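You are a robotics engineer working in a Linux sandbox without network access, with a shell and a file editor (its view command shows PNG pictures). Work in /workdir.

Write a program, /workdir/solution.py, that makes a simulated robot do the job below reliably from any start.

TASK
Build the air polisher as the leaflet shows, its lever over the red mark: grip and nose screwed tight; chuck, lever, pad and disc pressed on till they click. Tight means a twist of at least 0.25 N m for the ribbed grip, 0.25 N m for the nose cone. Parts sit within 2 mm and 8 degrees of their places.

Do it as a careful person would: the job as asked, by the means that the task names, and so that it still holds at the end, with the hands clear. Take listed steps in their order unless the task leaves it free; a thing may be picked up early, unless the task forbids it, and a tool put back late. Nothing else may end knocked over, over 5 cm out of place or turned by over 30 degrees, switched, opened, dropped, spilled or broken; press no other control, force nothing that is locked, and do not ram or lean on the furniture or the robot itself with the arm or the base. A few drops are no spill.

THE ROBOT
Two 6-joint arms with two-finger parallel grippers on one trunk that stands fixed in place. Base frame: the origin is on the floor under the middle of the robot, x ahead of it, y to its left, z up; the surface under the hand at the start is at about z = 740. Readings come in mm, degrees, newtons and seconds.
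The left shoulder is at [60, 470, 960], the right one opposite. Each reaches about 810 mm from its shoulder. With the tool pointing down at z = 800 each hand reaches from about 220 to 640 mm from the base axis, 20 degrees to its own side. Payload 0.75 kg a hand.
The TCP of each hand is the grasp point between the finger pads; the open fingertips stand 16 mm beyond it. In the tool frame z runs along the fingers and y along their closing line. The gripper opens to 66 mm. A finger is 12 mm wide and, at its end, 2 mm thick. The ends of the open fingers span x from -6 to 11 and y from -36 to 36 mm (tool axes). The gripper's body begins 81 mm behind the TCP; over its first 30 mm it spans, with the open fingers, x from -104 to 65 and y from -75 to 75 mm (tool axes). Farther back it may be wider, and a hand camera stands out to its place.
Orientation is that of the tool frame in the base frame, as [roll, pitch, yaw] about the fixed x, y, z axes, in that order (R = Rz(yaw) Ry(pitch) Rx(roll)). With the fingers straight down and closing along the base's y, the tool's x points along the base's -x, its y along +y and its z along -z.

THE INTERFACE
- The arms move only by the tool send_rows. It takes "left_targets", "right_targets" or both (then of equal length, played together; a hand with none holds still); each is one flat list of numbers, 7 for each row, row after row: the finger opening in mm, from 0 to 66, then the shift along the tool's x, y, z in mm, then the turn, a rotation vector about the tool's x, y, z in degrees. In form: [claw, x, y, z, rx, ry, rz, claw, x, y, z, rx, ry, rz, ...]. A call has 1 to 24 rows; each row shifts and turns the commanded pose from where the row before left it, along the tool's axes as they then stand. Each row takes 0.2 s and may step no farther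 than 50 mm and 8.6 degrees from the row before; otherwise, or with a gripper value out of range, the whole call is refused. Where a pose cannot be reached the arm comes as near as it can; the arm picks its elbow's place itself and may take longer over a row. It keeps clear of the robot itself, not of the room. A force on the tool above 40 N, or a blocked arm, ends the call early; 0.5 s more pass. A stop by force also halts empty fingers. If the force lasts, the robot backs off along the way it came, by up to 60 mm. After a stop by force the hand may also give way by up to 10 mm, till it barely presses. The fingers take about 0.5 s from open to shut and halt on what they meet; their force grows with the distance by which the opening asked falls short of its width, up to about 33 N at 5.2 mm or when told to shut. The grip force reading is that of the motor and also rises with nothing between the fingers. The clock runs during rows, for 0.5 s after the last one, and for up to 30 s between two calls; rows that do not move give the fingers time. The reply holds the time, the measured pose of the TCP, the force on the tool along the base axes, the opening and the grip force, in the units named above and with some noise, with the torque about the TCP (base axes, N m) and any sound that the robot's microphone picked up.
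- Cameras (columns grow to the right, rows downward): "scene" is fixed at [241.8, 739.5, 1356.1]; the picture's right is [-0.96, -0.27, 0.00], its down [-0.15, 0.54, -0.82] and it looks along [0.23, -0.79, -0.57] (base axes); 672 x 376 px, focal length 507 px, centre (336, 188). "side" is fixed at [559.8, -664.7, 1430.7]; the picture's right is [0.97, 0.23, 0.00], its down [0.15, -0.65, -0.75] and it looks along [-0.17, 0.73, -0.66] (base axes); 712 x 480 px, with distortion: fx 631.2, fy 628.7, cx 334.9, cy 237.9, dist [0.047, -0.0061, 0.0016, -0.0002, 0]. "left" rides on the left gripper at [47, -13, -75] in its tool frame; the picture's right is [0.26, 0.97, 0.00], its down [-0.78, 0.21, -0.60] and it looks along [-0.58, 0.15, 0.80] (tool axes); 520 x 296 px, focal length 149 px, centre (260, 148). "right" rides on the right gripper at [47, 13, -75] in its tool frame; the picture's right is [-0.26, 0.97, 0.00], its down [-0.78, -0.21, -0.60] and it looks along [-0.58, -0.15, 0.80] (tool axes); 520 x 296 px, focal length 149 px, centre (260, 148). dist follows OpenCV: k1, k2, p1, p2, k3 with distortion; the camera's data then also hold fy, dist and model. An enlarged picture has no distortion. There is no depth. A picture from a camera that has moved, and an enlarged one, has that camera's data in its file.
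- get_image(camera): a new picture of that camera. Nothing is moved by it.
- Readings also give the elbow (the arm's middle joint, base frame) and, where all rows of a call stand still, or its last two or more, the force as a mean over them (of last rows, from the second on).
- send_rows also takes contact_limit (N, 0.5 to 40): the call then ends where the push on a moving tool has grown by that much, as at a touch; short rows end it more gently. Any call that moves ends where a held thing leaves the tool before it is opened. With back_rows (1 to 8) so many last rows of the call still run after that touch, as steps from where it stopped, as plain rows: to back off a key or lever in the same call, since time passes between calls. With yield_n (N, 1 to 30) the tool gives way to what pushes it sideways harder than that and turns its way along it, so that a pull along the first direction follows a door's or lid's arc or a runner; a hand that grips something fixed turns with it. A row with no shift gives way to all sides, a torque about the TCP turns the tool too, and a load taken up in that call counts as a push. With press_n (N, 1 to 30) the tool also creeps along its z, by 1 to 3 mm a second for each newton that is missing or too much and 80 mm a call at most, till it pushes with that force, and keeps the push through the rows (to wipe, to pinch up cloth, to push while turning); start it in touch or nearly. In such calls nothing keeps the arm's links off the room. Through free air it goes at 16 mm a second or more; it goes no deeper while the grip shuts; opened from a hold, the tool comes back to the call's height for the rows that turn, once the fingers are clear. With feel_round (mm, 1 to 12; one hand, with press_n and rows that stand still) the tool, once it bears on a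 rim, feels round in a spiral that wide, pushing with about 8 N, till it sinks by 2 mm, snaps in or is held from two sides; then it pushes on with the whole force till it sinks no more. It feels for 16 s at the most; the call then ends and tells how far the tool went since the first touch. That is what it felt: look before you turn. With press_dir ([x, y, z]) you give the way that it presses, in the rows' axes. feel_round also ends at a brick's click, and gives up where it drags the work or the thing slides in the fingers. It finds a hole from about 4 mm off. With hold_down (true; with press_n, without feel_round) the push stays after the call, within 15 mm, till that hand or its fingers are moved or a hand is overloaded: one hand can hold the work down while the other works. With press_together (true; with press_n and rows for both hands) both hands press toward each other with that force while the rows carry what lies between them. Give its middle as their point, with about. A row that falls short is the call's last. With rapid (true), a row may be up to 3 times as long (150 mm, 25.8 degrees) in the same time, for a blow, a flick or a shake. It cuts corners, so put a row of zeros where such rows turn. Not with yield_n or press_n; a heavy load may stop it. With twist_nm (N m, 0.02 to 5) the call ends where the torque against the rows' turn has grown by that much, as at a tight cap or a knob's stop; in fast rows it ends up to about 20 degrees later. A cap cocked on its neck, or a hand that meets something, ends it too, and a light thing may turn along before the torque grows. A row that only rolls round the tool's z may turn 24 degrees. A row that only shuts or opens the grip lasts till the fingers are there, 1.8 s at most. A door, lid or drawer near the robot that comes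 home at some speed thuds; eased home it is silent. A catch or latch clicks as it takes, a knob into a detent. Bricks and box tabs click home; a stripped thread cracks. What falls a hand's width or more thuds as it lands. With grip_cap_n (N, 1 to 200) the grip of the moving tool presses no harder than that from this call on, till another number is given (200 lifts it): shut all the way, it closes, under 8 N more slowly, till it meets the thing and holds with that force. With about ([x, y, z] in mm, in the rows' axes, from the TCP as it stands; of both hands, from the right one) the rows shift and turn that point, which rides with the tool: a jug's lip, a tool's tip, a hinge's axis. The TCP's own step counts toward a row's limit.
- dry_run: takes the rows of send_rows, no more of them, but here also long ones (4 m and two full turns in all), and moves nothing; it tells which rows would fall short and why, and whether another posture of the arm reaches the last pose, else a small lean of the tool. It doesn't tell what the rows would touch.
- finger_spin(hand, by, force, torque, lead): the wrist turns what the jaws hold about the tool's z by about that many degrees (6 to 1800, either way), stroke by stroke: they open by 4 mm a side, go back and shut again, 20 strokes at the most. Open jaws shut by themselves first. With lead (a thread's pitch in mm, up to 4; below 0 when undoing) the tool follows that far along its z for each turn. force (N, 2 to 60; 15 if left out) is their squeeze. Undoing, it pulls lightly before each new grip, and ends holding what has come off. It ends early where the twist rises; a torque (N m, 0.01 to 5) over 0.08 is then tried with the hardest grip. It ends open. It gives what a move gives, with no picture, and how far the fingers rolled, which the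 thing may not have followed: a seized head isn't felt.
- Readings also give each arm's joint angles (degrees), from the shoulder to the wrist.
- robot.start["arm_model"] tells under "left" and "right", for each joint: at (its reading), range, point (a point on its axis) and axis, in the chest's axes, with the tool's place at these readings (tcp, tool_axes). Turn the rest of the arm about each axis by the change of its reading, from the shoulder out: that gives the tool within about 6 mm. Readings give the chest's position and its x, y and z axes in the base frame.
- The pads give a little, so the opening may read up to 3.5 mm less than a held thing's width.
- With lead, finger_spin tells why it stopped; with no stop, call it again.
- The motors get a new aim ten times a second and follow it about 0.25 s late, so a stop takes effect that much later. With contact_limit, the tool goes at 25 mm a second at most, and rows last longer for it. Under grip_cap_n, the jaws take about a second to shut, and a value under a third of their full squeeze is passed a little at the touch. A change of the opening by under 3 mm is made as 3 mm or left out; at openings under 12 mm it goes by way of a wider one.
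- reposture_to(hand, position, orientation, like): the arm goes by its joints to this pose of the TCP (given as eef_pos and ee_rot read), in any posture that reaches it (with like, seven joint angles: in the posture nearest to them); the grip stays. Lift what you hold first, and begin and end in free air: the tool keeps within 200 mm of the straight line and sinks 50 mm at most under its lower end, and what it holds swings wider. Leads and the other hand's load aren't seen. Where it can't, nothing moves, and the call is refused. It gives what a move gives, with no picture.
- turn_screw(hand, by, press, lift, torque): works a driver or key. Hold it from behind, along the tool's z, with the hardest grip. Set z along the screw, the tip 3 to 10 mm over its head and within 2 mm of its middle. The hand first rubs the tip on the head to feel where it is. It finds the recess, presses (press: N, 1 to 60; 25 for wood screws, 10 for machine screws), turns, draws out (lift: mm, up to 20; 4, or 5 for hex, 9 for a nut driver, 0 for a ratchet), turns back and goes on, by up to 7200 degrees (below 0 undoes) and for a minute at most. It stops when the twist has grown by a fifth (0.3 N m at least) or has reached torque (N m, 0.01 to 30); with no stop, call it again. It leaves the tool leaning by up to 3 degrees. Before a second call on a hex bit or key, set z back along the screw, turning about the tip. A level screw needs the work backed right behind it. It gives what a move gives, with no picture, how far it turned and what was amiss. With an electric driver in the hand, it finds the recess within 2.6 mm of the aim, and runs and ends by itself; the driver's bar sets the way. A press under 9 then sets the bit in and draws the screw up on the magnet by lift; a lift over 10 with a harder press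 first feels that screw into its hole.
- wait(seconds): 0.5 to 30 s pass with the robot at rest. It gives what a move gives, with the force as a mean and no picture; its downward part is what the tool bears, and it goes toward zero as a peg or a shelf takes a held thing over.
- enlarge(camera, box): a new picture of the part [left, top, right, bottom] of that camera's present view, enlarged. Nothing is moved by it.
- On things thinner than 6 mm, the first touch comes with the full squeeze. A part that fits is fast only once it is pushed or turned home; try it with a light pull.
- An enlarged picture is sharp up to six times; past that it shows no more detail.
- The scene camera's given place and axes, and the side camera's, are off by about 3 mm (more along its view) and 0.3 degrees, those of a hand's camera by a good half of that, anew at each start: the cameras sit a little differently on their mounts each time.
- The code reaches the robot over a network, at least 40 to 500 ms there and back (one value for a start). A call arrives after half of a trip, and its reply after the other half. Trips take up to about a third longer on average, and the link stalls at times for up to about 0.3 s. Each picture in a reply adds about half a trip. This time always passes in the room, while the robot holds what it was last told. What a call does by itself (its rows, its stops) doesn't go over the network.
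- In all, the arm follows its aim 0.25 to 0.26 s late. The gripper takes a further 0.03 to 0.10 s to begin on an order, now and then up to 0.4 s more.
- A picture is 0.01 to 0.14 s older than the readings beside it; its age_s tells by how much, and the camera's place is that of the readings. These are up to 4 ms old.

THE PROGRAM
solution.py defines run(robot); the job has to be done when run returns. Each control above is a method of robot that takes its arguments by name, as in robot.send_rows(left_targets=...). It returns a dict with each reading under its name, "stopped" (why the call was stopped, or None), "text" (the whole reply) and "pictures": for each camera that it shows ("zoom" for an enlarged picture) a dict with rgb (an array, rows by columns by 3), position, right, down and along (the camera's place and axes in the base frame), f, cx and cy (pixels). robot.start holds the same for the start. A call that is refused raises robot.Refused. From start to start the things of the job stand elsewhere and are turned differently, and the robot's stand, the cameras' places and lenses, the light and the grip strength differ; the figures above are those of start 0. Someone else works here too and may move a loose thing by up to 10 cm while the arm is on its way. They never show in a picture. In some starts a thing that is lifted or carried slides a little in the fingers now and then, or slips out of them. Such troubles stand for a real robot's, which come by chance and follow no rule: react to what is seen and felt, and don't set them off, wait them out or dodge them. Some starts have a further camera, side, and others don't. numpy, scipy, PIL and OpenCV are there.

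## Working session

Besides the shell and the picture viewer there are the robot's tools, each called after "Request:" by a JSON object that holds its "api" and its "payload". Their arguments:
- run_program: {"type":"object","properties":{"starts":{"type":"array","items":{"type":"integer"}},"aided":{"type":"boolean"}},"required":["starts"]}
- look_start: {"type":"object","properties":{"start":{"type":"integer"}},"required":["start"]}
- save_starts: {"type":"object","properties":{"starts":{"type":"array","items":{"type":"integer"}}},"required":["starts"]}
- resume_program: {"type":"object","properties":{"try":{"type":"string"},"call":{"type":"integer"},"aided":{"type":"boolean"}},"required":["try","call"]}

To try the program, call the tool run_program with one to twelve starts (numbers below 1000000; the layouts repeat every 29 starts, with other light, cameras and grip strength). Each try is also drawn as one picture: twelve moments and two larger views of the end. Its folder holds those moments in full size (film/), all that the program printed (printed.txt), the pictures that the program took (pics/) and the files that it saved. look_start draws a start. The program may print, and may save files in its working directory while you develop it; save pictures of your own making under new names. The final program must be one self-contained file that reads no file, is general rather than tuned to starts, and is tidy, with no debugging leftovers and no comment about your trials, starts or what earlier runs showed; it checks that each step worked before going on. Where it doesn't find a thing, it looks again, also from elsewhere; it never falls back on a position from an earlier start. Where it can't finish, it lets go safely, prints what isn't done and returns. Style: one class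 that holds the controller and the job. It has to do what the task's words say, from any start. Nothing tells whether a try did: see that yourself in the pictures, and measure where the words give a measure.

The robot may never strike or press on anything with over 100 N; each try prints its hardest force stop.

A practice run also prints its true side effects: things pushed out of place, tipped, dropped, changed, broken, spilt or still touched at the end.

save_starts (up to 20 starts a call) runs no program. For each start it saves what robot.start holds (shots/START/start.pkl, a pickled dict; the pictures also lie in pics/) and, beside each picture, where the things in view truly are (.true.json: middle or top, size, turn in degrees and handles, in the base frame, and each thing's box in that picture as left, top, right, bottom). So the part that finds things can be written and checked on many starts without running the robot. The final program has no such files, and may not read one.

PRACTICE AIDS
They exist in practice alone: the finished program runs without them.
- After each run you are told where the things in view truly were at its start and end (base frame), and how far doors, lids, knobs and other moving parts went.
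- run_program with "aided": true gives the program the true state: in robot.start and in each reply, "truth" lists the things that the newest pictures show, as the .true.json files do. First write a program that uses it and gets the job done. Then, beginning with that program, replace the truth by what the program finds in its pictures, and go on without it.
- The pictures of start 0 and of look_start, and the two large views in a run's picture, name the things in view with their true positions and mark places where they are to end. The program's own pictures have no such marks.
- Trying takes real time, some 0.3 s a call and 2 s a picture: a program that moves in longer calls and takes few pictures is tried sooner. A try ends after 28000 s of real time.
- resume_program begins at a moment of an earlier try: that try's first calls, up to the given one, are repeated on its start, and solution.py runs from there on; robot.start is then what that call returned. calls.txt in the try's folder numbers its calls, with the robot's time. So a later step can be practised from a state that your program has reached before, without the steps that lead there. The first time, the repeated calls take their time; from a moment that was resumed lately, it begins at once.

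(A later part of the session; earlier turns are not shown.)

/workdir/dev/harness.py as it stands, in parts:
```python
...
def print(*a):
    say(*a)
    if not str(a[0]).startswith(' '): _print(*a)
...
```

View /workdir/runs/030_start2/film.png

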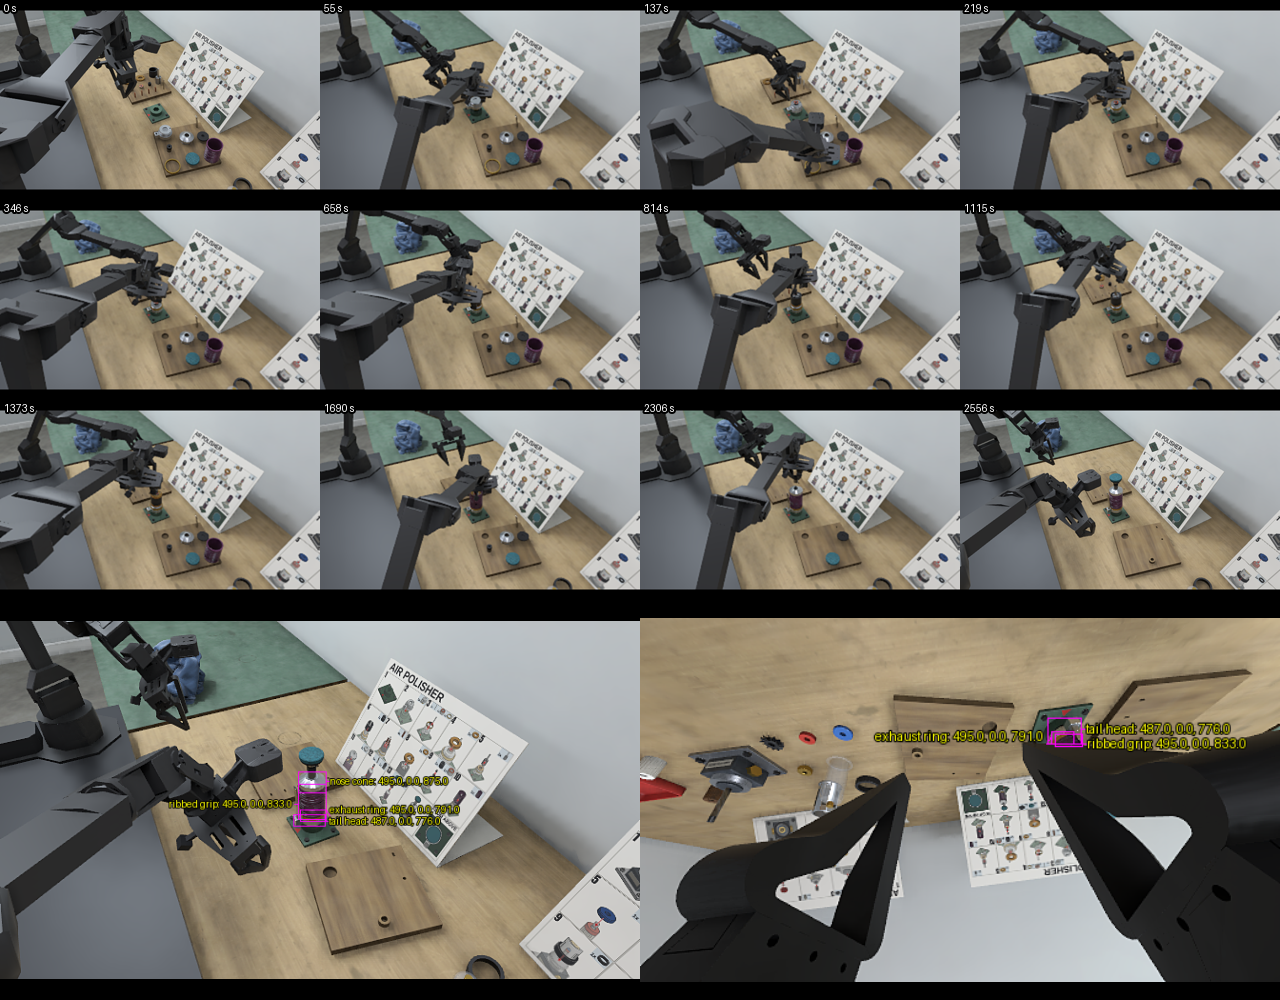

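```bash
cd /workdir; awk '/^== lever/,/^== chuck/' runs/030_start2/log.txt | grep -v offsets | cut -c1-125 | sed 's/  */ /g' | sed -n '18,200p' | grep -v "fit #.*+[0-9]" | cut -c1-90 | tail -42
```

```text
 steer #1221 r [1.04 0.9 5.86] -> [ 0.02 -0.36 1.82] mv [ 0.01 -0.1 0.95 -0.66] lag [-0.21
 dip [-0.17 -0.73 -1.38] [0.6, 4.6, 3.5]
 steer #1222 r [ 0.02 -0.36 1.82] -> [-0.2 0.3 1.62] mv [ 0.06 -0.03 0.13 -0.18] lag [-0.2
 dip [-0.39 -0.08 -1.58] [1.3, 4.1, 3.7]
 missed
 steer #1223 r [ -2.13 -2.72 -11.58] -> [-0.49 0.13 -1.33] mv [ 0.04 0.16 -2.27 1.72] lag 
 steer #1224 r [0.27 1.31 3.67] -> [0.51 2.24 1.87] mv [-0. 0.46 -0.59 0.15] lag [-0.3 0.1
 settle True 2 calls [0.51 2.24 1.87]
 fit #1225 ['right'] lever n=97 0.37
 fit #1226 ['left'] lever n=95 0.33
 steer #1227 r [1.97 3.14 4.55] -> [0.68 2. 1.75] mv [ 0.02 -0.16 0.81 -0.41] lag [-0.25 -
 steer #1228 r [0.68 2. 1.75] -> [-1.34 -0.79 -1.78] mv [ 0.05 -0.01 0.63 0.11] lag [-0.09
 steer #1229 r [-2.09 -1.96 -6.78] -> [-0.32 -1.32 -1.58] mv [-0.05 0.14 -1.24 0.94] lag [
 steer #1230 r [ 0.43 -0.15 3.42] -> [0.72 0.68 2.95] mv [-0.01 -0.09 0.28 -0.44] lag [-0.
 steer #1231 r [0.72 0.68 2.95] -> [0.4 0.55 1.43] mv [ 0.01 -0.01 0.31 -0.25] lag [-0.03 
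 settle True 5 calls [0.4 0.55 1.43]
 steer #1232 r [1.23 1.85 7.23] -> [-0.18 0.56 1.18] mv [ 0.02 -0.18 1.49 -1.15] lag [-0.2
 dip [-1.13 -0.24 -2.02] [4.2, 7.9, -0.5]
 fit #1233 ['right'] lever n=85 0.38
 fit #1234 ['left'] lever n=82 0.43
 seen [ 0.04 0.04 -1.74]
 steer #1235 r [0.31 0.25 9. ] -> [-0.23 0.02 3.59] mv [ 0.07 -0.15 1.4 -1.33] lag [-0.09 
 steer #1236 r [-0.23 0.02 4.14] -> [0.78 0.9 2.57] mv [ 0.02 -0.06 0.56 -0.89] lag [-0.31
 steer #1237 r [0.78 0.9 2.57] -> [1. 0.9 2.16] mv [ 0.04 -0.29 0.74 -0.66] lag [-0.24 0.1
 down [0.99 0.91 2.86] [1.8, 6.8, 9.2]
 press 6 [ 0.17 -0.51 -0.11] [-1.1, -1.1, 8.8]
 press 12 [ 0. -1.13 -0.6 ] [-0.5, 1.0, 15.1]
 press 18 [-0.22 -1.36 -0.92] [-3.9, -5.4, 18.9]
 #1241 heard: snap
 fit #1242 ['right'] lever n=73 0.40
 fit #1243 ['left'] lever n=60 0.07 REJECTED
 steer #1244 r [ 1.34 1.14 -0. ] -> [1.62 0.96 6.17] mv [-0.02 0.03 -1.33 1.53] lag [ 0.18
 #1245 heard: pop
 steer #1245 r [1.62 0.96 6.17] -> [0.11 2.34 4.59] mv [ 0.16 -0.04 0.39 -0.46] lag [-0.21
 settle False 2 calls [0.11 2.34 4.59]
 grip #1247 26 25.8 0.1
 grip #1249 66.0 65.7 0.1
 fit #1251 ['left'] ring,grip,nose n=275 0.49
 fit #1250 ['right'] lever n=143 0.48
 fit #1251 ['left'] lever n=176 0.17 REJECTED
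 placed lever [ 1.23 2.35 11.34] [-5.05 2.66 -3.4 ]
== chuck at call 1251, time 2264, real 5092
```

```bash
cd /workdir; awk '/^== lever/,/^== chuck/' runs/030_start6/log.txt | grep -v offsets | sed 's/  */ /g' | grep -v "fit #.*+[0-9]" | cut -c1-90 | sed -n '8,75p'
```

```text
 steer #1087 r [ 5.66 3.51 22.52] -> [ 4.18 2.25 22.9 ] mv [-0. -0.26 0.01 0.55] lag [0.09
 steer #1088 r [ 4.18 2.25 22.9 ] -> [ 5.28 2.27 22.77] mv [-0.06 0.22 -0.56 0.41] lag [0.
 steer #1089 r [ 5.28 2.27 22.77] -> [ 3.63 0.45 22.73] mv [ 0.01 -0.32 0.44 0.26] lag [0.
 steer #1090 r [ 3.63 0.45 22.73] -> [ 7.49 2.52 21.54] mv [ 0.04 0.48 1.01 -2.05] lag [0.
 steer #1091 r [ 7.49 2.52 21.54] -> [ 5.72 2.62 21.14] mv [ 0.15 -0.17 0.5 -0.09] lag [ 0
 steer #1092 r [ 5.72 2.62 21.14] -> [ 6.39 2.42 21. ] mv [-0.03 -0.01 0.58 -0.56] lag [0.
 settle False 8 calls [ 6.39 2.42 21. ]
 steer #1093 r [ 6.39 2.42 24. ] -> [ 8.88 2.71 22.52] mv [-0.17 0.42 -0.02 -0.55] lag [0.
 steer #1094 r [ 8.88 2.71 22.52] -> [ 6.66 1.4 22.69] mv [-0.05 -0.32 -0.49 0.7 ] lag [0.
 steer #1095 r [ 6.66 1.4 22.69] -> [ 5.26 1.93 23.66] mv [ 0.28 -0.16 0.22 0.41] lag [0.8
 steer #1096 r [ 5.26 1.93 23.66] -> [ 7.51 1.66 21.46] mv [-0.22 0.31 0.94 -1.34] lag [0.
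 steer #1097 r [ 7.51 1.66 21.46] -> [ 9.69 2.19 22.2 ] mv [0.16 0.27 0.4 0.27] lag [ 0.8 
 steer #1098 r [ 9.69 2.19 22.2 ] -> [ 3.64 0.79 21.02] mv [ 0.2 -0.73 1.03 -0.1 ] lag [0.
 steer #1099 r [ 3.64 0.79 21.02] -> [ 7.66 2.42 21.68] mv [-0.13 0.5 -0.24 -0.28] lag [0.
 #1100 stopped in row 5 (right hand): the force on the tool passed its limit at 40 N (the 
lever: stopped in row 5 (right hand): the force on the tool passed its limit at 40 N (the 
 grip #1103 26 26.1 0.1
 grip #1105 66.0 66.0 0.1
 fit #1109 ['right'] right board,pad n=161 0.57
 fit #1109 ['right'] lever n=75 0.53
 fit #1111 ['right'] right board,pad n=207 0.59
 fit #1111 ['right'] lever n=136 0.49
 steer #1112 r [ 6.29 4.75 25.45] -> [ 4.35 4.11 24.7 ] mv [-0. -0.25 0.52 -0.24] lag [0. 
 steer #1113 r [ 4.35 4.11 24.7 ] -> [ 3.49 2.89 24.67] mv [ 0.02 -0.21 0.44 0.02] lag [-0
 steer #1114 r [ 3.49 2.89 24.67] -> [ 3.89 2.29 24.49] mv [-0.06 0.01 0.03 -0.02] lag [0.
 steer #1115 r [ 3.89 2.29 24.49] -> [ 2.5 1.63 23.63] mv [-0.01 -0.17 0.46 -0.25] lag [0.
 steer #1116 r [ 2.5 1.63 23.63] -> [ 5.63 4.6 24.42] mv [ 0.09 0.43 0.03 -0.81] lag [-0.0
 steer #1117 r [ 5.63 4.6 24.42] -> [ 2.8 2.34 23.68] mv [-0.05 -0.45 0.57 0.11] lag [0.1 
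 steer #1118 r [ 2.8 2.34 23.68] -> [ 5.35 4.28 23.42] mv [ 0.04 0.52 -0.63 0. ] lag [0.01
 steer #1119 r [ 5.35 4.28 23.42] -> [ 3.97 3.13 23.36] mv [-0.08 -0.26 0.16 0.07] lag [0.
 settle False 8 calls [ 3.97 3.13 23.36]
 steer #1120 r [ 3.97 3.13 26.36] -> [ 3.42 1.22 27.16] mv [ 0.09 -0.26 0.42 0.45] lag [0.
 steer #1121 r [ 3.42 1.22 27.16] -> [ 6.95 4.94 26.93] mv [ 0.19 0.6 1.05 -1.32] lag [0.3
 steer #1122 r [ 6.95 4.94 26.93] -> [ 2.95 3.4 24.5 ] mv [-0.12 -0.36 -0.07 -0.09] lag [0
 steer #1123 r [ 2.95 3.4 24.5 ] -> [ 4.32 3.35 25.72] mv [-0.1 0.07 -0.71 0.38] lag [0.16
 steer #1124 r [ 4.32 3.35 25.72] -> [ 8.3 6.28 26.74] mv [ 0.15 0.53 0.75 -0.71] lag [0.2
 steer #1125 r [ 8.3 6.28 26.74] -> [ 4.78 3.57 24.95] mv [-0. -0.45 0.63 0.07] lag [0.48 
 steer #1126 r [ 4.78 3.57 24.95] -> [ 5.52 4.56 24.87] mv [-0.12 0.17 -0.78 -0.1 ] lag [0
 steer #1127 r [ 5.52 4.56 24.87] -> [ 5.49 2.99 25.29] mv [ 0.03 -0.15 0.34 0.32] lag [0.
 settle False 8 calls [ 5.49 2.99 25.29]
 grip #1128 0.0 9.3 33.1
 steer #1129 r [ 0. 0. -18.] -> [ -5.77 -1.06 -17.3 ] mv [ 0.19 -0.78 0.21 0.6 ] lag [0.28
 #1133 heard: thud | stopped in row 8 (right hand): the held thing left the tool; the comm
lever: stopped in row 8 (right hand): the held thing left the tool; the commanded pose is 
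 grip #1136 26 26.1 0.2
 grip #1138 66.0 66.0 0.0
 fit #1142 ['right'] lever n=64 0.37
 fit #1144 ['right'] lever n=145 0.12 REJECTED
lever: the lever is not where it was seen
 grip #1147 26 26.1 0.0
 grip #1149 66.0 66.0 0.1
 fit #1153 ['right'] lever n=60 0.32
 fit #1155 ['right'] lever n=142 0.10 REJECTED
lever: the lever is not where it was seen
 grip #1158 26 26.1 0.0
 grip #1160 66.0 66.0 0.1
 fit #1164 ['right'] lever n=60 0.30
 fit #1166 ['right'] lever n=138 0.11 REJECTED
lever: the lever is not where it was seen
 grip #1169 26 26.1 0.1
 grip #1171 66.0 66.0 0.1
 fit #1175 ['right'] lever n=62 0.29
 fit #1177 ['right'] lever n=138 0.11 REJECTED
lever: the lever is not where it was seen
 grip #1180 26 26.1 0.0
 grip #1182 66.0 66.0 0.0
FAILED in lever Traceback (most recent call last):
 File "solution.py", line 1664, in run
```

```bash
cd /workdir; ls runs/030_start6/film; cat ov.sh; cat dev/mont.py; ./ov.sh 030_start6 0.6 2 1109 1111 1142 1144; ls runs/030_start6/pics | head -8
```

```text
00_0s.png
01_50s.png
02_100s.png
03_164s.png
04_259s.png
05_401s.png
06_611s.png
07_755s.png
08_930s.png
09_1144s.png
10_1408s.png
11_1656s.png
#!/bin/bash
# ov.sh RUN scale cols n1 n2 ...
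d=$(ls -d /workdir/runs/$1*/ | head -1); s=$2; c=$3; shift 3
python /workdir/dev/mont.py /workdir/dev/m1.png $c $s $(for n in "$@"; do printf "$d/ov/%04d.jpg " $n; done)
import sys, cv2, numpy as np
def mont(files, cols, out, scale=1.0, labels=None):
    ims=[cv2.imread(f) if isinstance(f,str) else f for f in files]
    ims=[cv2.resize(i,None,fx=scale,fy=scale,interpolation=cv2.INTER_AREA if scale<1 else cv2.INTER_CUBIC) for i in ims]
    h=max(i.shape[0] for i in ims); w=max(i.shape[1] for i in ims)
    rows=(len(ims)+cols-1)//cols
    M=np.zeros((rows*h,cols*w,3),np.uint8)
    for k,i in enumerate(ims):
        r,c=divmod(k,cols); M[r*h:r*h+i.shape[0],c*w:c*w+i.shape[1]]=i
        lab = labels[k] if labels else (files[k].split('/')[-1][:-4] if isinstance(files[k],str) else str(k))
        cv2.putText(M,lab,(c*w+3,r*h+12),cv2.FONT_HERSHEY_SIMPLEX,0.42,(0,0,0),3)
        cv2.putText(M,lab,(c*w+3,r*h+12),cv2.FONT_HERSHEY_SIMPLEX,0.42,(0,255,255),1)
    cv2.imwrite(out,M)
if __name__=="__main__":
    mont(sys.argv[4:],int(sys.argv[2]),sys.argv[1],float(sys.argv[3]))
000_left.json
000_left.png
000_right.json
000_right.png
000_scene.json
000_scene.png
000_side.json
000_side.png
```

View /workdir/dev/m1.png

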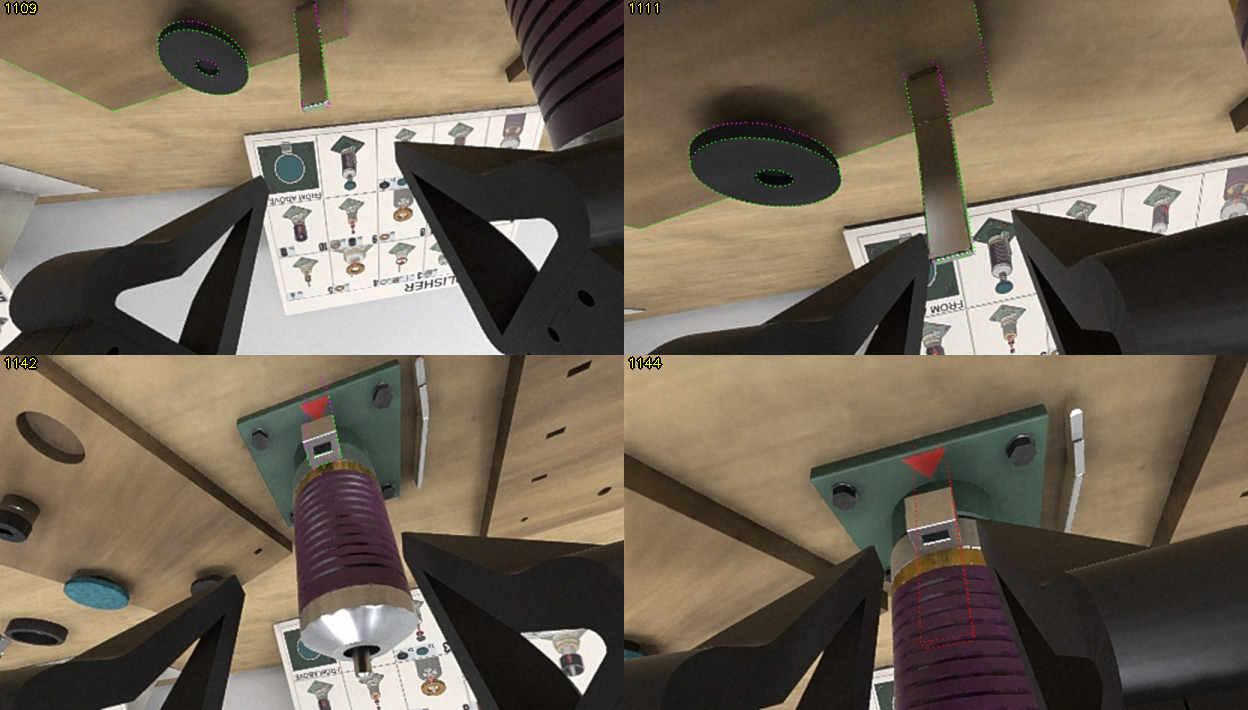

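View /workdir/runs/030_start6/film.png

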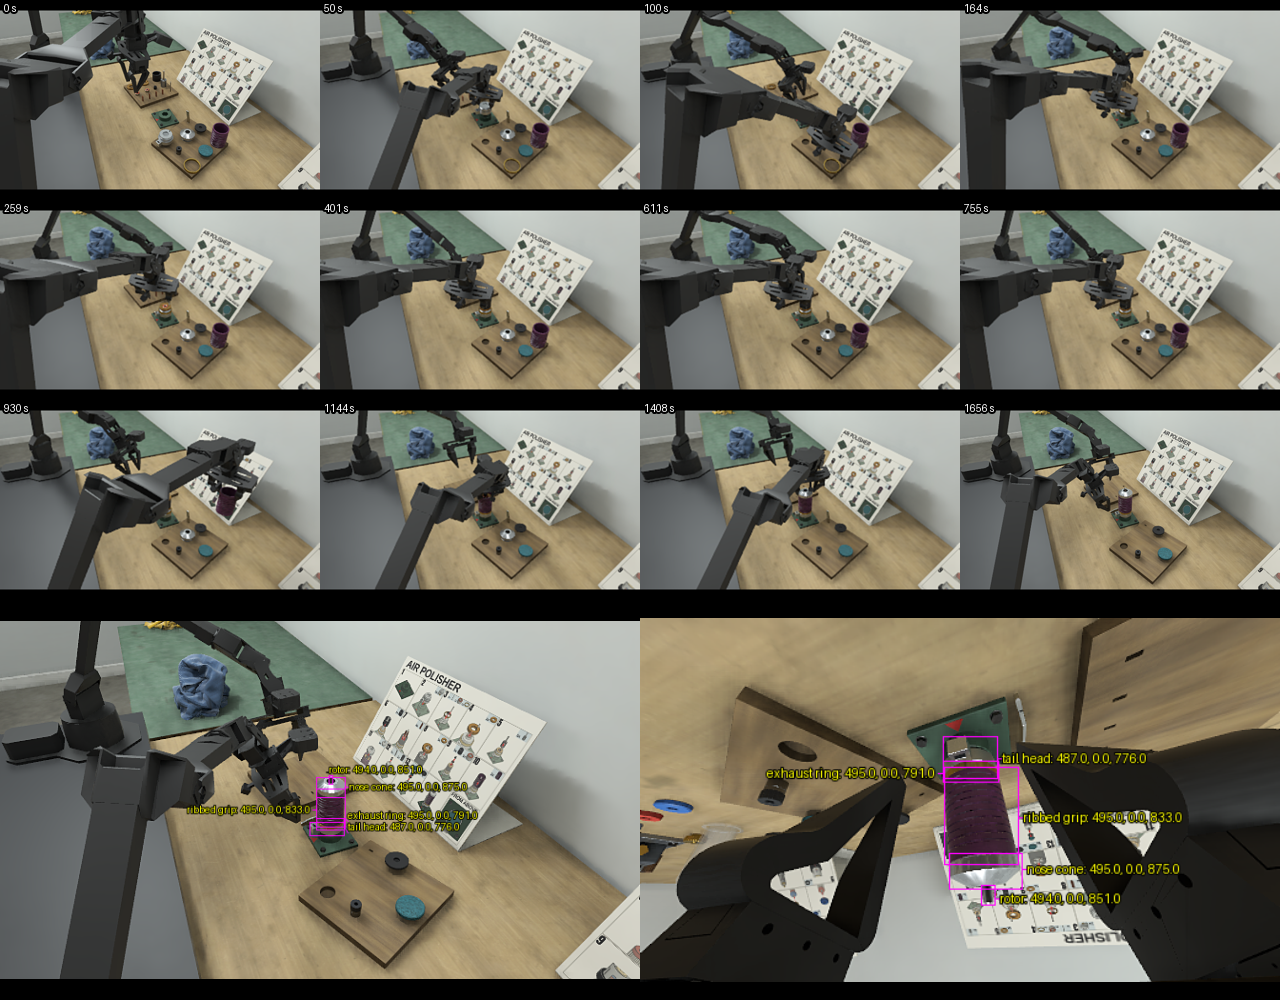

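```bash
cd /workdir; for s in 7 10; do sed -n '1,/^== tail/p' runs/030_start$s/log.txt | grep -v offsets | sed 's/  */ /g' | cut -c1-80 | tr '\n' ';'; echo; done; for s in 1 2 3 4 5 6 8 9 11 12; do sed -n '1,/^== tail/p' runs/030_start$s/log.txt | grep -E "fixture" | sed 's/  */ /g' | cut -c1-80 | tr '\n' ';'; echo; done; python dev/mont.py dev/m1.png 3 0.5 runs/030_start7/ov/0009.jpg runs/030_start7/ov/0010.jpg runs/030_start7/ov/0011.jpg runs/030_start10/ov/0009.jpg runs/030_start10/ov/0010.jpg runs/030_start10/ov/0011.jpg
```

```text
== survey at call 0, time 0, real 0; fit #2 ['left'] finger,finger n=279 0.75; fit #3 ['left'] left board+12 n=475 0.45; fit #5 ['right'] finger,finger n=286 0.71; fit #6 ['right'] right board+8 n=475 0.41; fit #9 ['left'] fixture n=272 0.49; fit #10 ['left'] left board+12 n=772 0.37; fit #11 ['right'] left board+9 n=810 0.23 REJECTED; left board [460.19 169.31 756.04] 20.8; right board [ 512.81 -227.83 755.96] 19.3; fixture [481.16 -21.26 739.99] -1.7; tail [ 431.91 -187.1 766.95] 19.2; rotor [532.69 184.15 756.04] 20.8;== tail at call 11, time 18, real 39;
== survey at call 0, time 0, real 0; fit #2 ['left'] finger,finger n=278 0.78; fit #3 ['left'] left board+12 n=368 0.51; fit #5 ['right'] finger,finger n=284 0.72; fit #6 ['right'] right board+8 n=567 0.36; fit #9 ['left'] fixture n=241 0.36; fit #9 ['left'] fixture n=255 0.36; fit #10 ['left'] left board+8 n=705 0.31; fit #11 ['right'] left board+9 n=584 0.24 REJECTED; left board [574.57 209.28 755.85] -0.5; right board [ 401.34 -216.48 756.05] -33.3; fixture [496.21 11.85 740.1 ] 1.3; tail [ 384.57 -127.62 767.09] -33.1; rotor [647.46 196.44 755.87] -0.5;== tail at call 11, time 18, real 34;
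 fit #9 ['left'] fixture n=232 0.53; fit #9 ['left'] fixture n=238 0.53; fixture [497.41 -5.84 739.94] -0.4;
 fit #9 ['left'] fixture n=299 0.50; fixture [501.19 7.46 739.94] 0.5;
 fit #9 ['left'] fixture n=240 0.54; fixture [497.05 -5.42 739.97] -0.4;
 fit #9 ['left'] fixture n=300 0.48; fixture [505.92 -3.87 740.01] -0.7;
 fit #9 ['left'] fixture n=268 0.48; fixture [504.94 -2.5 739.96] -0.3;
 fit #9 ['left'] fixture n=256 0.43; fixture [495.5 -1.05 739.97] -0.5;
 fit #9 ['left'] fixture n=252 0.55; fixture [492.96 -0.04 740.01] 0.2;
 fit #9 ['left'] fixture n=180 0.51; fit #9 ['left'] fixture n=191 0.50; fixture [494.69 -11.13 739.92] -1.3;
 fit #9 ['left'] fixture n=216 0.55; fit #9 ['left'] fixture n=226 0.56; fixture [505.28 -5.01 739.91] -0.7;
 fit #9 ['left'] fixture n=177 0.52; fit #9 ['left'] fixture n=187 0.51; fixture [493.08 0.31 739.9 ] 0.0;
```

View /workdir/dev/m1.png

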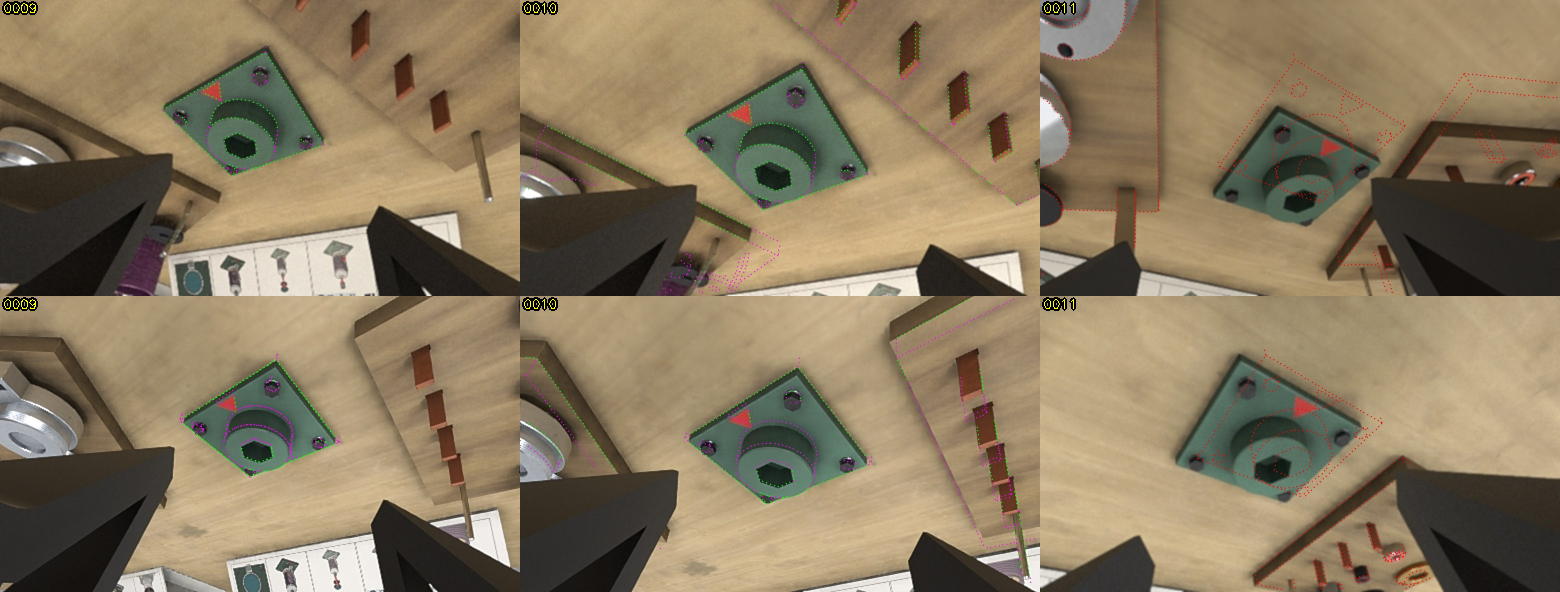

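```bash
cd /workdir; for s in 1 2 3 5 6 7 8 9 10 11 12; do echo -n "$s: "; grep offsets runs/030_start$s/log.txt | tail -1 | sed 's/  */ /g; s/\[ /[/g' | cut -c9-; done; echo; for s in 4 11; do grep -B7 -A12 -m1 "left the tool" runs/030_start$s/log.txt | sed 's/  */ /g' | cut -c1-100; done
```

```text
1:  [-0.29 0.05 0.23 1.88 -0.34 0.62] [0.45 0.17 0.11 -2.65 1.24 0.99] base [1.6 0.81 0.68] [1.47 -1.13 -0.03]
2:  [0.28 0.08 -0.11 -2.9 0.47 -0.84] [-0.32 -0.21 0.03 2.29 -2.44 -0.27] base [0.39 0.39 -0.67] [-2.34 3.6 0.99]
3:  [-0.86 -0.07 0.33 2.88 -0.89 1.66] [0.58 -0.37 0.91 -2.39 -0.51 0.29] base [-0.41 -1.2 2.27] [0.84 -1.01 0.31]
5:  [0.78 -0.15 0.23 -2.61 -2.89 -2.23] [-0.4 0.13 0.11 0.18 -1.05 0.33] base [-3.41 -2.44 1.08] [4.02 -0.53 -1.24]
6:  [0.41 0.06 0.09 -0.53 -0.16 -1.6 ] [-0.88 -0.11 0.48 1.74 1.86 -2.7 ] base [-0.95 -0.18 1.73] [2.38 -1.24 0.47]
7:  [0.48 0.91 -1.54 3.83 1.99 1.34] [-0.32 -0.3 0.1 -0.67 -1.32 0.17] base [-0.22 -0.05 1.01] [0.06 -0.11 -0.3 ]
8:  [-1.03 -0.4 0.28 2.45 1.66 -0.46] [-1.1 -0.11 -0.06 3.25 1.63 -2.51] base [-2.58 -1.35 1.09] [-0.96 1.64 1.35]
9:  [1.27 0.34 -0.74 -0.13 -1.32 -0.07] [-0.91 -0.12 0.27 -0.41 2.68 -1.09] base [-1.49 0.91 -0.39] [-1.31 -0.38 1.1 ]
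10:  [1.3 1.49 -0.83 -5.27 -1.02 -4.03] [-0.22 -0.3 1.26 -3.23 -1.97 -3.41] base [-0.31 0.69 1.69] [0.48 -0.62 -0.31]
11:  [0.06 0.13 -0.02 0.51 -3.39 -0.08] [-0.39 0.28 -0.66 0.26 -0.56 -3.28] base [-0.04 2.1 0.13] [0.52 -1.88 -1.96]
12:  [1. 0.34 -0.01 -3.92 0.89 -3. ] [-0.88 0.07 -0.03 2.96 0.68 -1.59] base [0.4 1.07 0.69] [1.49 0.75 0.13]

 steer #19 r [0.02 0.35 2.61] -> [ 0.48 0.22 -0.32] mv [-0.05 0.5 -0.28 0.06] lag [-0.12 0.58 -0.39 
 steer #20 r [ 0.48 0.22 -0.32] -> [-0.29 0.83 -0.66] mv [ 0.21 0.01 -0.01 -0.03] lag [-0.04 0.21 -0
 steer #21 r [-0.29 0.83 -0.66] -> [-0.76 0.55 -0.78] mv [ 0.04 -0.01 -0.02 0.15] lag [-0.28 -0.17 -
 steer #22 r [-0.76 0.55 -0.78] -> [-0.27 -0.27 -0.67] mv [-0.13 -0.01 -0. 0.05] lag [-0.26 -0.27 -0
 settle True 4 calls [-0.27 -0.27 -0.67]
 grip #23 0.0 47.5 33.4
 steer #24 r [ 0. 0. -18.] -> [ 0.37 0.83 -0.18] mv [ 0.01 -1.31 -2.54 5.35] lag [-0.15 -2.09 -0.13 
 #26 stopped in row 6 (right hand): the held thing left the tool; the commanded pose is now the meas
tail: stopped in row 6 (right hand): the held thing left the tool; the commanded pose is now the mea
 grip #29 61.8 61.3 0.0
 grip #31 66.0 66.0 0.0
 fit #33 ['right'] tail n=239 0.18 REJECTED
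 fit #35 ['right'] right board+7 n=424 0.56
 fit #42 ['right'] right board+6 n=496 0.55
 fit #50 ['right'] right board+6 n=350 0.58
tail: the tail is not to be seen
 fit #57 ['right'] tail n=254 0.19 REJECTED
 fit #59 ['right'] right board+7 n=425 0.56
 fit #66 ['right'] right board+7 n=496 0.55
 fit #74 ['right'] right board+6 n=351 0.59
 steer #275 l [ 0.03 1.58 -1.45] -> [-0.26 -0.55 -1.17] mv [ 0.31 0. 0.1 -0.5 ] lag [ 0.02 0.31 0.28
 settle True 2 calls [-0.26 -0.55 -1.17]
 steer #276 l [-0.26 -0.55 1.83] -> [-0.39 -0.59 1.64] mv [ 0.05 0.01 0.03 -0.04] lag [-0.28 0.57 0.
 steer #277 l [-0.39 -0.59 1.64] -> [ 0.47 -0.31 -0.03] mv [-0.12 0.25 -0.01 -0.34] lag [-0.25 0.5 0
 settle True 2 calls [ 0.47 -0.31 -0.03]
 grip #278 0.0 7.2 32.8
 steer #279 l [ 0. 0. -18.] -> [-0.75 0.9 -5.58] mv [-0.05 -0.89 -2.38 5.77] lag [ 0.09 -2.33 0.37 -
 #281 stopped in row 6 (left hand): the held thing left the tool; the commanded pose is now the meas
rotor: stopped in row 6 (left hand): the held thing left the tool; the commanded pose is now the mea
 grip #283 22 22.0 0.0
 grip #285 66.0 65.7 0.0
 fit #288 ['left'] rotor n=153 0.10 REJECTED
 fit #290 ['left'] left board+4 n=260 0.47
 fit #295 ['left'] left board+6 n=363 0.50
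 fit #299 ['left'] rotor n=48 0.32
 fit #301 ['left'] rotor n=34 0.09 REJECTED
 fit #303 ['left'] left board+4 n=249 0.46
 fit #311 ['left'] left board+3 n=272 0.50
 fit #318 ['left'] left board+8 n=423 0.60
rotor: the rotor is not to be seen
```

```bash
cd /workdir; python - <<'E'
import pickle
s=pickle.load(open('shots/1/start.pkl','rb'))
m=s['arm_model']['right']
import numpy as np
np.set_printoptions(precision=2,suppress=True)
print(m['range']); print(np.array(m['point'])); print(np.array(m['axis']), m['at'], m['tcp'])
E
sed -n '1,3p' runs/030_start11/calls.txt | cut -c1-300; ls runs/030_start11/ov | tail -12 | tr '\n' ' '; ls runs/030_start4/ov | head -30 | tr '\n' ' '
```

```text
[[-175.0, 175.0], [-104.0, 70.0], [0.0, 0.0], [2.0, 178.0], [-175.0, 175.0], [-105.0, 126.0], [-175.0, 175.0]]
[[  60.  -470.   -48.1]
 [  60.  -470.     0. ]
 [  60.  -470.     0. ]
 [ 117.6 -370.9  283.5]
 [ 217.7 -198.8  303. ]
 [ 267.7 -112.7  312.7]
 [ 266.8 -113.9  207.9]]
[[ 0.    0.    1.  ]
 [-0.86  0.5   0.  ]
 [ 0.    0.    0.  ]
 [-0.86  0.5   0.  ]
 [ 0.5   0.86  0.1 ]
 [-0.86  0.5   0.  ]
 [-0.01 -0.01 -1.  ]] [59.83, 10.79, 0.0, 73.64, 0.08, 96.36, 59.69] [266.1, -115.0, 112.9]
1 2.4 s send_rows
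2 2.6 s enlarge
3 2.9 s enlarge
0381.jpg 0381.pkl 0387.jpg 0387.pkl 0394.jpg 0394.pkl 0396.jpg 0396.pkl 0404.jpg 0404.pkl 0411.jpg 0411.pkl 0002.jpg 0002.pkl 0003.jpg 0003.pkl 0005.jpg 0005.pkl 0006.jpg 0006.pkl 0009.jpg 0009.pkl 0010.jpg 0010.pkl 0011.jpg 0011.pkl 0014.jpg 0014.pkl 0016.jpg 0016.pkl 0033.jpg 0033.pkl 0035.jpg 0035.pkl 0042.jpg 0042.pkl 0050.jpg 0050.pkl 0057.jpg 0057.pkl 0059.jpg 0059.pkl 
```

```bash
cd /workdir; python dev/mont.py dev/m1.png 2 0.7 runs/030_start4/ov/0033.jpg runs/030_start4/ov/0035.jpg runs/030_start11/ov/0290.jpg runs/030_start11/ov/0295.jpg; sed -n '24,28p' runs/030_start4/calls.txt | tr '\n' ';';  sed -n '279,283p' runs/030_start11/calls.txt | tr '\n' ';'
```

```text
24 42.8 s send_rows;25 44.9 s send_rows;26 47.4 s send_rows;27 48.6 s send_rows;28 49.7 s send_rows;279 355.3 s send_rows;280 356.9 s send_rows;281 359.2 s send_rows;282 360.1 s send_rows;283 361.2 s send_rows;
```

View /workdir/dev/m1.png

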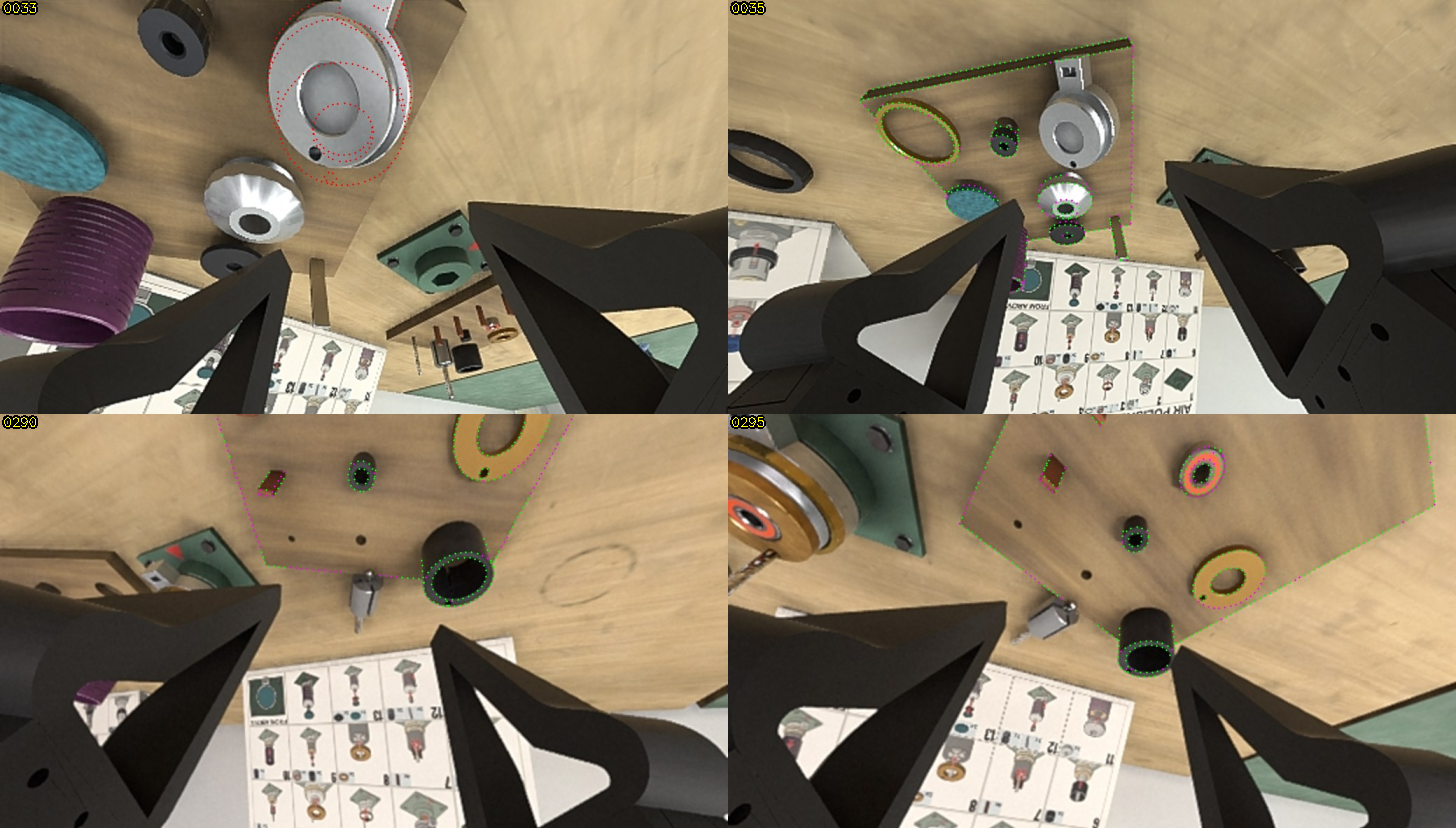

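```bash
cd /workdir; cat > dev/lg.sh <<'E'
#!/bin/bash
# lg.sh RUN stage [pattern-to-drop]
awk -v s="== $2 at" 'index($0,s)==1{p=1;print;next} /^==/{p=0} p' /workdir/runs/$1/log.txt | grep -v offsets | sed "s/  */ /g; s/\[ /[/g; s/ \]/]/g; s/ mv .*//; s/\['left'\]/L/; s/\['right'\]/R/; s/REJECTED/X/; s/^ //; s/^fit //; s/^steer //" | grep -vE "${3:-zzzz}" | cut -c1-100
E
chmod +x dev/lg.sh; dev/lg.sh 030_start1 rotor "^#[0-9]+ [lr] |settle" | head -60 | tr '\n' ';'; echo; echo; dev/lg.sh 030_start1 grip "^#[0-9]+ [lr] |settle|stroke|^grip #" | tr '\n' ';' | cut -c1-2600
```

```text
== rotor at call 225, time 275, real 312;#229 L left board,cylinder,vane 4 n=160 0.37;#229 L rotor n=155 0.51;#231 L left board,cylinder,vane 4 n=306 0.40;#231 L rotor n=255 0.56;grip #237 0.0 7.3 33.1;#242 L pin+4 n=174 0.47;#243 R pin+5 n=425 0.50;#242 L rotor n=214 0.25;#243 R rotor n=144 0.39;#245 L pin+5 n=428 0.47;#246 R pin,lower plate n=110 0.61;#245 L rotor n=340 0.24 X;#246 R rotor n=204 0.55;#253 L lower bearing+4 n=600 0.41;#254 R pin+5 n=597 0.34;#253 L rotor n=341 0.25 X;#254 R rotor n=215 0.42;dip [1.43 -1.25 4.96] [5.4, -4.3, 11.8];dip [1.68 -1.41 5.36] [4.4, -4.3, 11.7];dip [1.44 -1.14 5.19] [5.7, -5.9, 11.2];dip [1.64 -1.23 5.18] [-1.4, 2.1, 10.4];missed;#267 L lower bearing+4 n=615 0.40;#268 R pin+5 n=612 0.35;#267 L rotor n=326 0.26;#268 R rotor n=211 0.46;dip [0.88 -1.28 5.18] [-3.8, 4.4, 8.8];dip [1.38 -1.79 5.17] [3.6, -2.9, 12.9];dip [1.51 -2.02 5.08] [2.2, -4.0, 13.9];dip [2.12 -2.63 5.28] [-5.5, 5.7, 8.5];missed;#281 L lower bearing+4 n=636 0.41;#282 R pin+5 n=611 0.35;#281 L rotor n=304 0.29;#282 R rotor n=210 0.46;dip [1.77 -2.74 5.] [3.9, -4.1, 16.2];dip [1.41 -1.86 5.09] [4.9, -6.4, 16.0];dip [1.64 -2.19 5.09] [3.4, -3.9, 19.0];dip [1.45 -1.79 4.98] [4.5, -5.1, 16.8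];missed;#295 L lower bearing+4 n=617 0.41;#296 R pin+5 n=622 0.37;#295 L rotor n=307 0.30;#296 R rotor n=210 0.47;dip [2.66 -2.32 4.75] [2.7, -5.1, 18.1];dip [2.81 -2.55 4.74] [2.4, -5.3, 19.1];dip [1.74 -1.34 4.43] [3.5, -5.4, 18.5];dip [2.48 -2.07 4.33] [2.4, -3.7, 21.3];missed;#309 L lower bearing+4 n=634 0.42;#310 R pin+5 n=650 0.38;#309 L rotor n=302 0.31;#310 R rotor n=214 0.48;dip [1.08 -1.71 3.75] [0.2, -1.0, 22.3];dip [2.32 -3.05 3.65] [1.8, -1.5, 23.8];dip [2.15 -2.77 3.27] [4.2, -5.6, 24.8];dip [0.84 -1.33 3.06] [-5.9, 5.7, 18.4];missed;#318 L lower bearing+4 n=584 0.43;

== grip at call 1130, time 1416, real 2636;#1132 R right board,pad,lever n=215 0.45;#1132 R grip n=227 0.48;#1134 R right board,pad n=193 0.53;#1134 R grip n=345 0.46;#1143 R cylinder+5 n=154 0.43;#1144 L pin+8 n=268 0.51;#1143 R grip n=285 0.50;#1144 L grip n=81 0.77;#1146 R cylinder+4 n=140 0.55;#1147 L pin+4 n=151 0.52;#1146 R grip n=167 0.50;#1147 L grip n=131 0.73;#1157 R cylinder+3 n=79 0.53;#1158 L cylinder,lower plate,upper plate n=191 0.55;#1157 R grip n=182 0.52;#1158 L grip n=142 0.58;dip [0.61 1.7 0.62] [5.3, 5.1, 1.7];dip [-0.18 -0.69 -2.95] [3.9, 4.9, -0.7];#1168 R cylinder+3 n=75 0.55;#1169 L cylinder+3 n=119 0.64;#1168 R grip n=188 0.54;#1169 L grip n=150 0.51;seen [-0.48 -0.36 -2.84];down [1.48 1.49 21.55] [-2.0, -1.8, 3.3];#1181 R rotor+6 n=420 0.46;#1182 L rotor,spacer,grip n=293 0.41;#1204 R rotor+6 n=446 0.25;#1205 L rotor+5 n=313 0.21 X;#1224 R rotor+7 n=471 0.28;#1225 L rotor+5 n=322 0.19 X;#1253 R rotor+7 n=503 0.29;#1254 L rotor+6 n=352 0.22 X;#1274 R rotor+7 n=486 0.32;#1275 L rotor+4 n=335 0.20 X;#1281 R pin+8 n=493 0.29;#1282 L rotor+5 n=330 0.18 X;#1288 R rotor+7 n=521 0.27;#1289 L rotor+5 n=191 0.21 X;placed grip [-0.13 0.3 11.01] [-0.13 0.15 0.];#1295 R pin+7 n=201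 0.43;#1295 R grip n=201 0.19 X;#1299 R right board+3 n=261 0.53;#1301 R grip n=116 0.38;#1312 L grip n=164 0.07 X;#1316 L right board,nose,chuck n=148 0.53;#1320 L grip n=115 0.29;#1329 R grip n=208 0.02 X;#1333 R right board+3 n=251 0.51;#1343 R right board+3 n=172 0.37;#1344 R grip n=61 0.46;#1353 L grip n=179 0.02 X;#1357 L right board,pad,lever n=83 0.49;#1359 L grip n=118 0.31;grip: the grip is not where it was seen;#1369 R grip n=205 0.04 X;#1373 R right board+3 n=215 0.48;#1383 R right board,pad,lever n=140 0.30;#1385 R grip n=58 0.50;#1396 R grip n=59 0.24 X;#1400 R right board,pad,lever n=159 0.49;#1406 R grip n=68 0.49;#1413 L grip n=100 0.09 X;#1417 L right board,nose,chuck n=160 0.53;#1418 L grip n=125 0.32;#1430 R grip n=200 0.04 X;#1434 R right board+3 n=269 0.48;#1436 R grip n=117 0.43;grip: the grip is not where it was seen;#1449 L grip n=198 0.04 X;#1453 L right board,chuck n=148 0.55;#1463 L right board+3 n=226 0.51;#1473 L right board+4 n=112 0.35;grip: the grip is not to be seen;#1485 L grip n=197 0.06 X;#1489 L right board,chuck n=150 0.56;#1499 L right board+3 n=229 0.52;#1509 L right board+4 n=112 0.34;#1515 L grip n=63 0.39;#1519 R grip n=226 0.01 X;#1523 R right board+3 n=320 0.52;#1529 R grip n=66 0.54;#1533 L grip n=165 0.02 X;#1537 L right board,chuck n=116 0.57;#1539 L grip n=125 0.34;#1550 R grip n=209 0.02 X;#1554 R right board+3 n=
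```

```bash
cd /workdir; ./ov.sh 030_start1 0.5 3 253 254 1181 1182 1288 1289;  dev/lg.sh 030_start1 rotor "^#[0-9]+ [lr] |settle|dip|missed|#" | tr '\n' ';';  dev/lg.sh 030_start1 grip | grep -E "^stroke" | awk '{print $2,$3,$4,$5,$NF}' | tr '\n' ';' | cut -c1-900
```

```text
== rotor at call 225, time 275, real 312;rotor: the rotor does not go onto the lower bearing;rotor: the rotor does not go onto the lower bearing;seen [0.65 0.4 -2.36];down [0.96 -0.13 0.76] [1.1, -2.1, 5.3];placed rotor [0.82 1.24 -0.03] [0.12 -0.09 -2.57];0 49 21.1 0.16 22.95];1 100 17.6 0.08 15.87];2 101 17.2 0.06 17.4];3 101 16.8 0.1 16.92];4 101 16.4 0.08 17.62];5 101 15.9 0.09 16.79];6 101 15.5 0.1 15.88];7 103 14.3 0.23 11.25];8 101 13.9 0.1 13.75];9 101 13.5 0.14 9.29];10 101 12.6 0.1 13.12];11 101 12.2 0.16 11.91];12 101 11.7 0.08 13.02];13 100 11.0 0.83 12.42];14 69 10.7 0.8 13.73];
```

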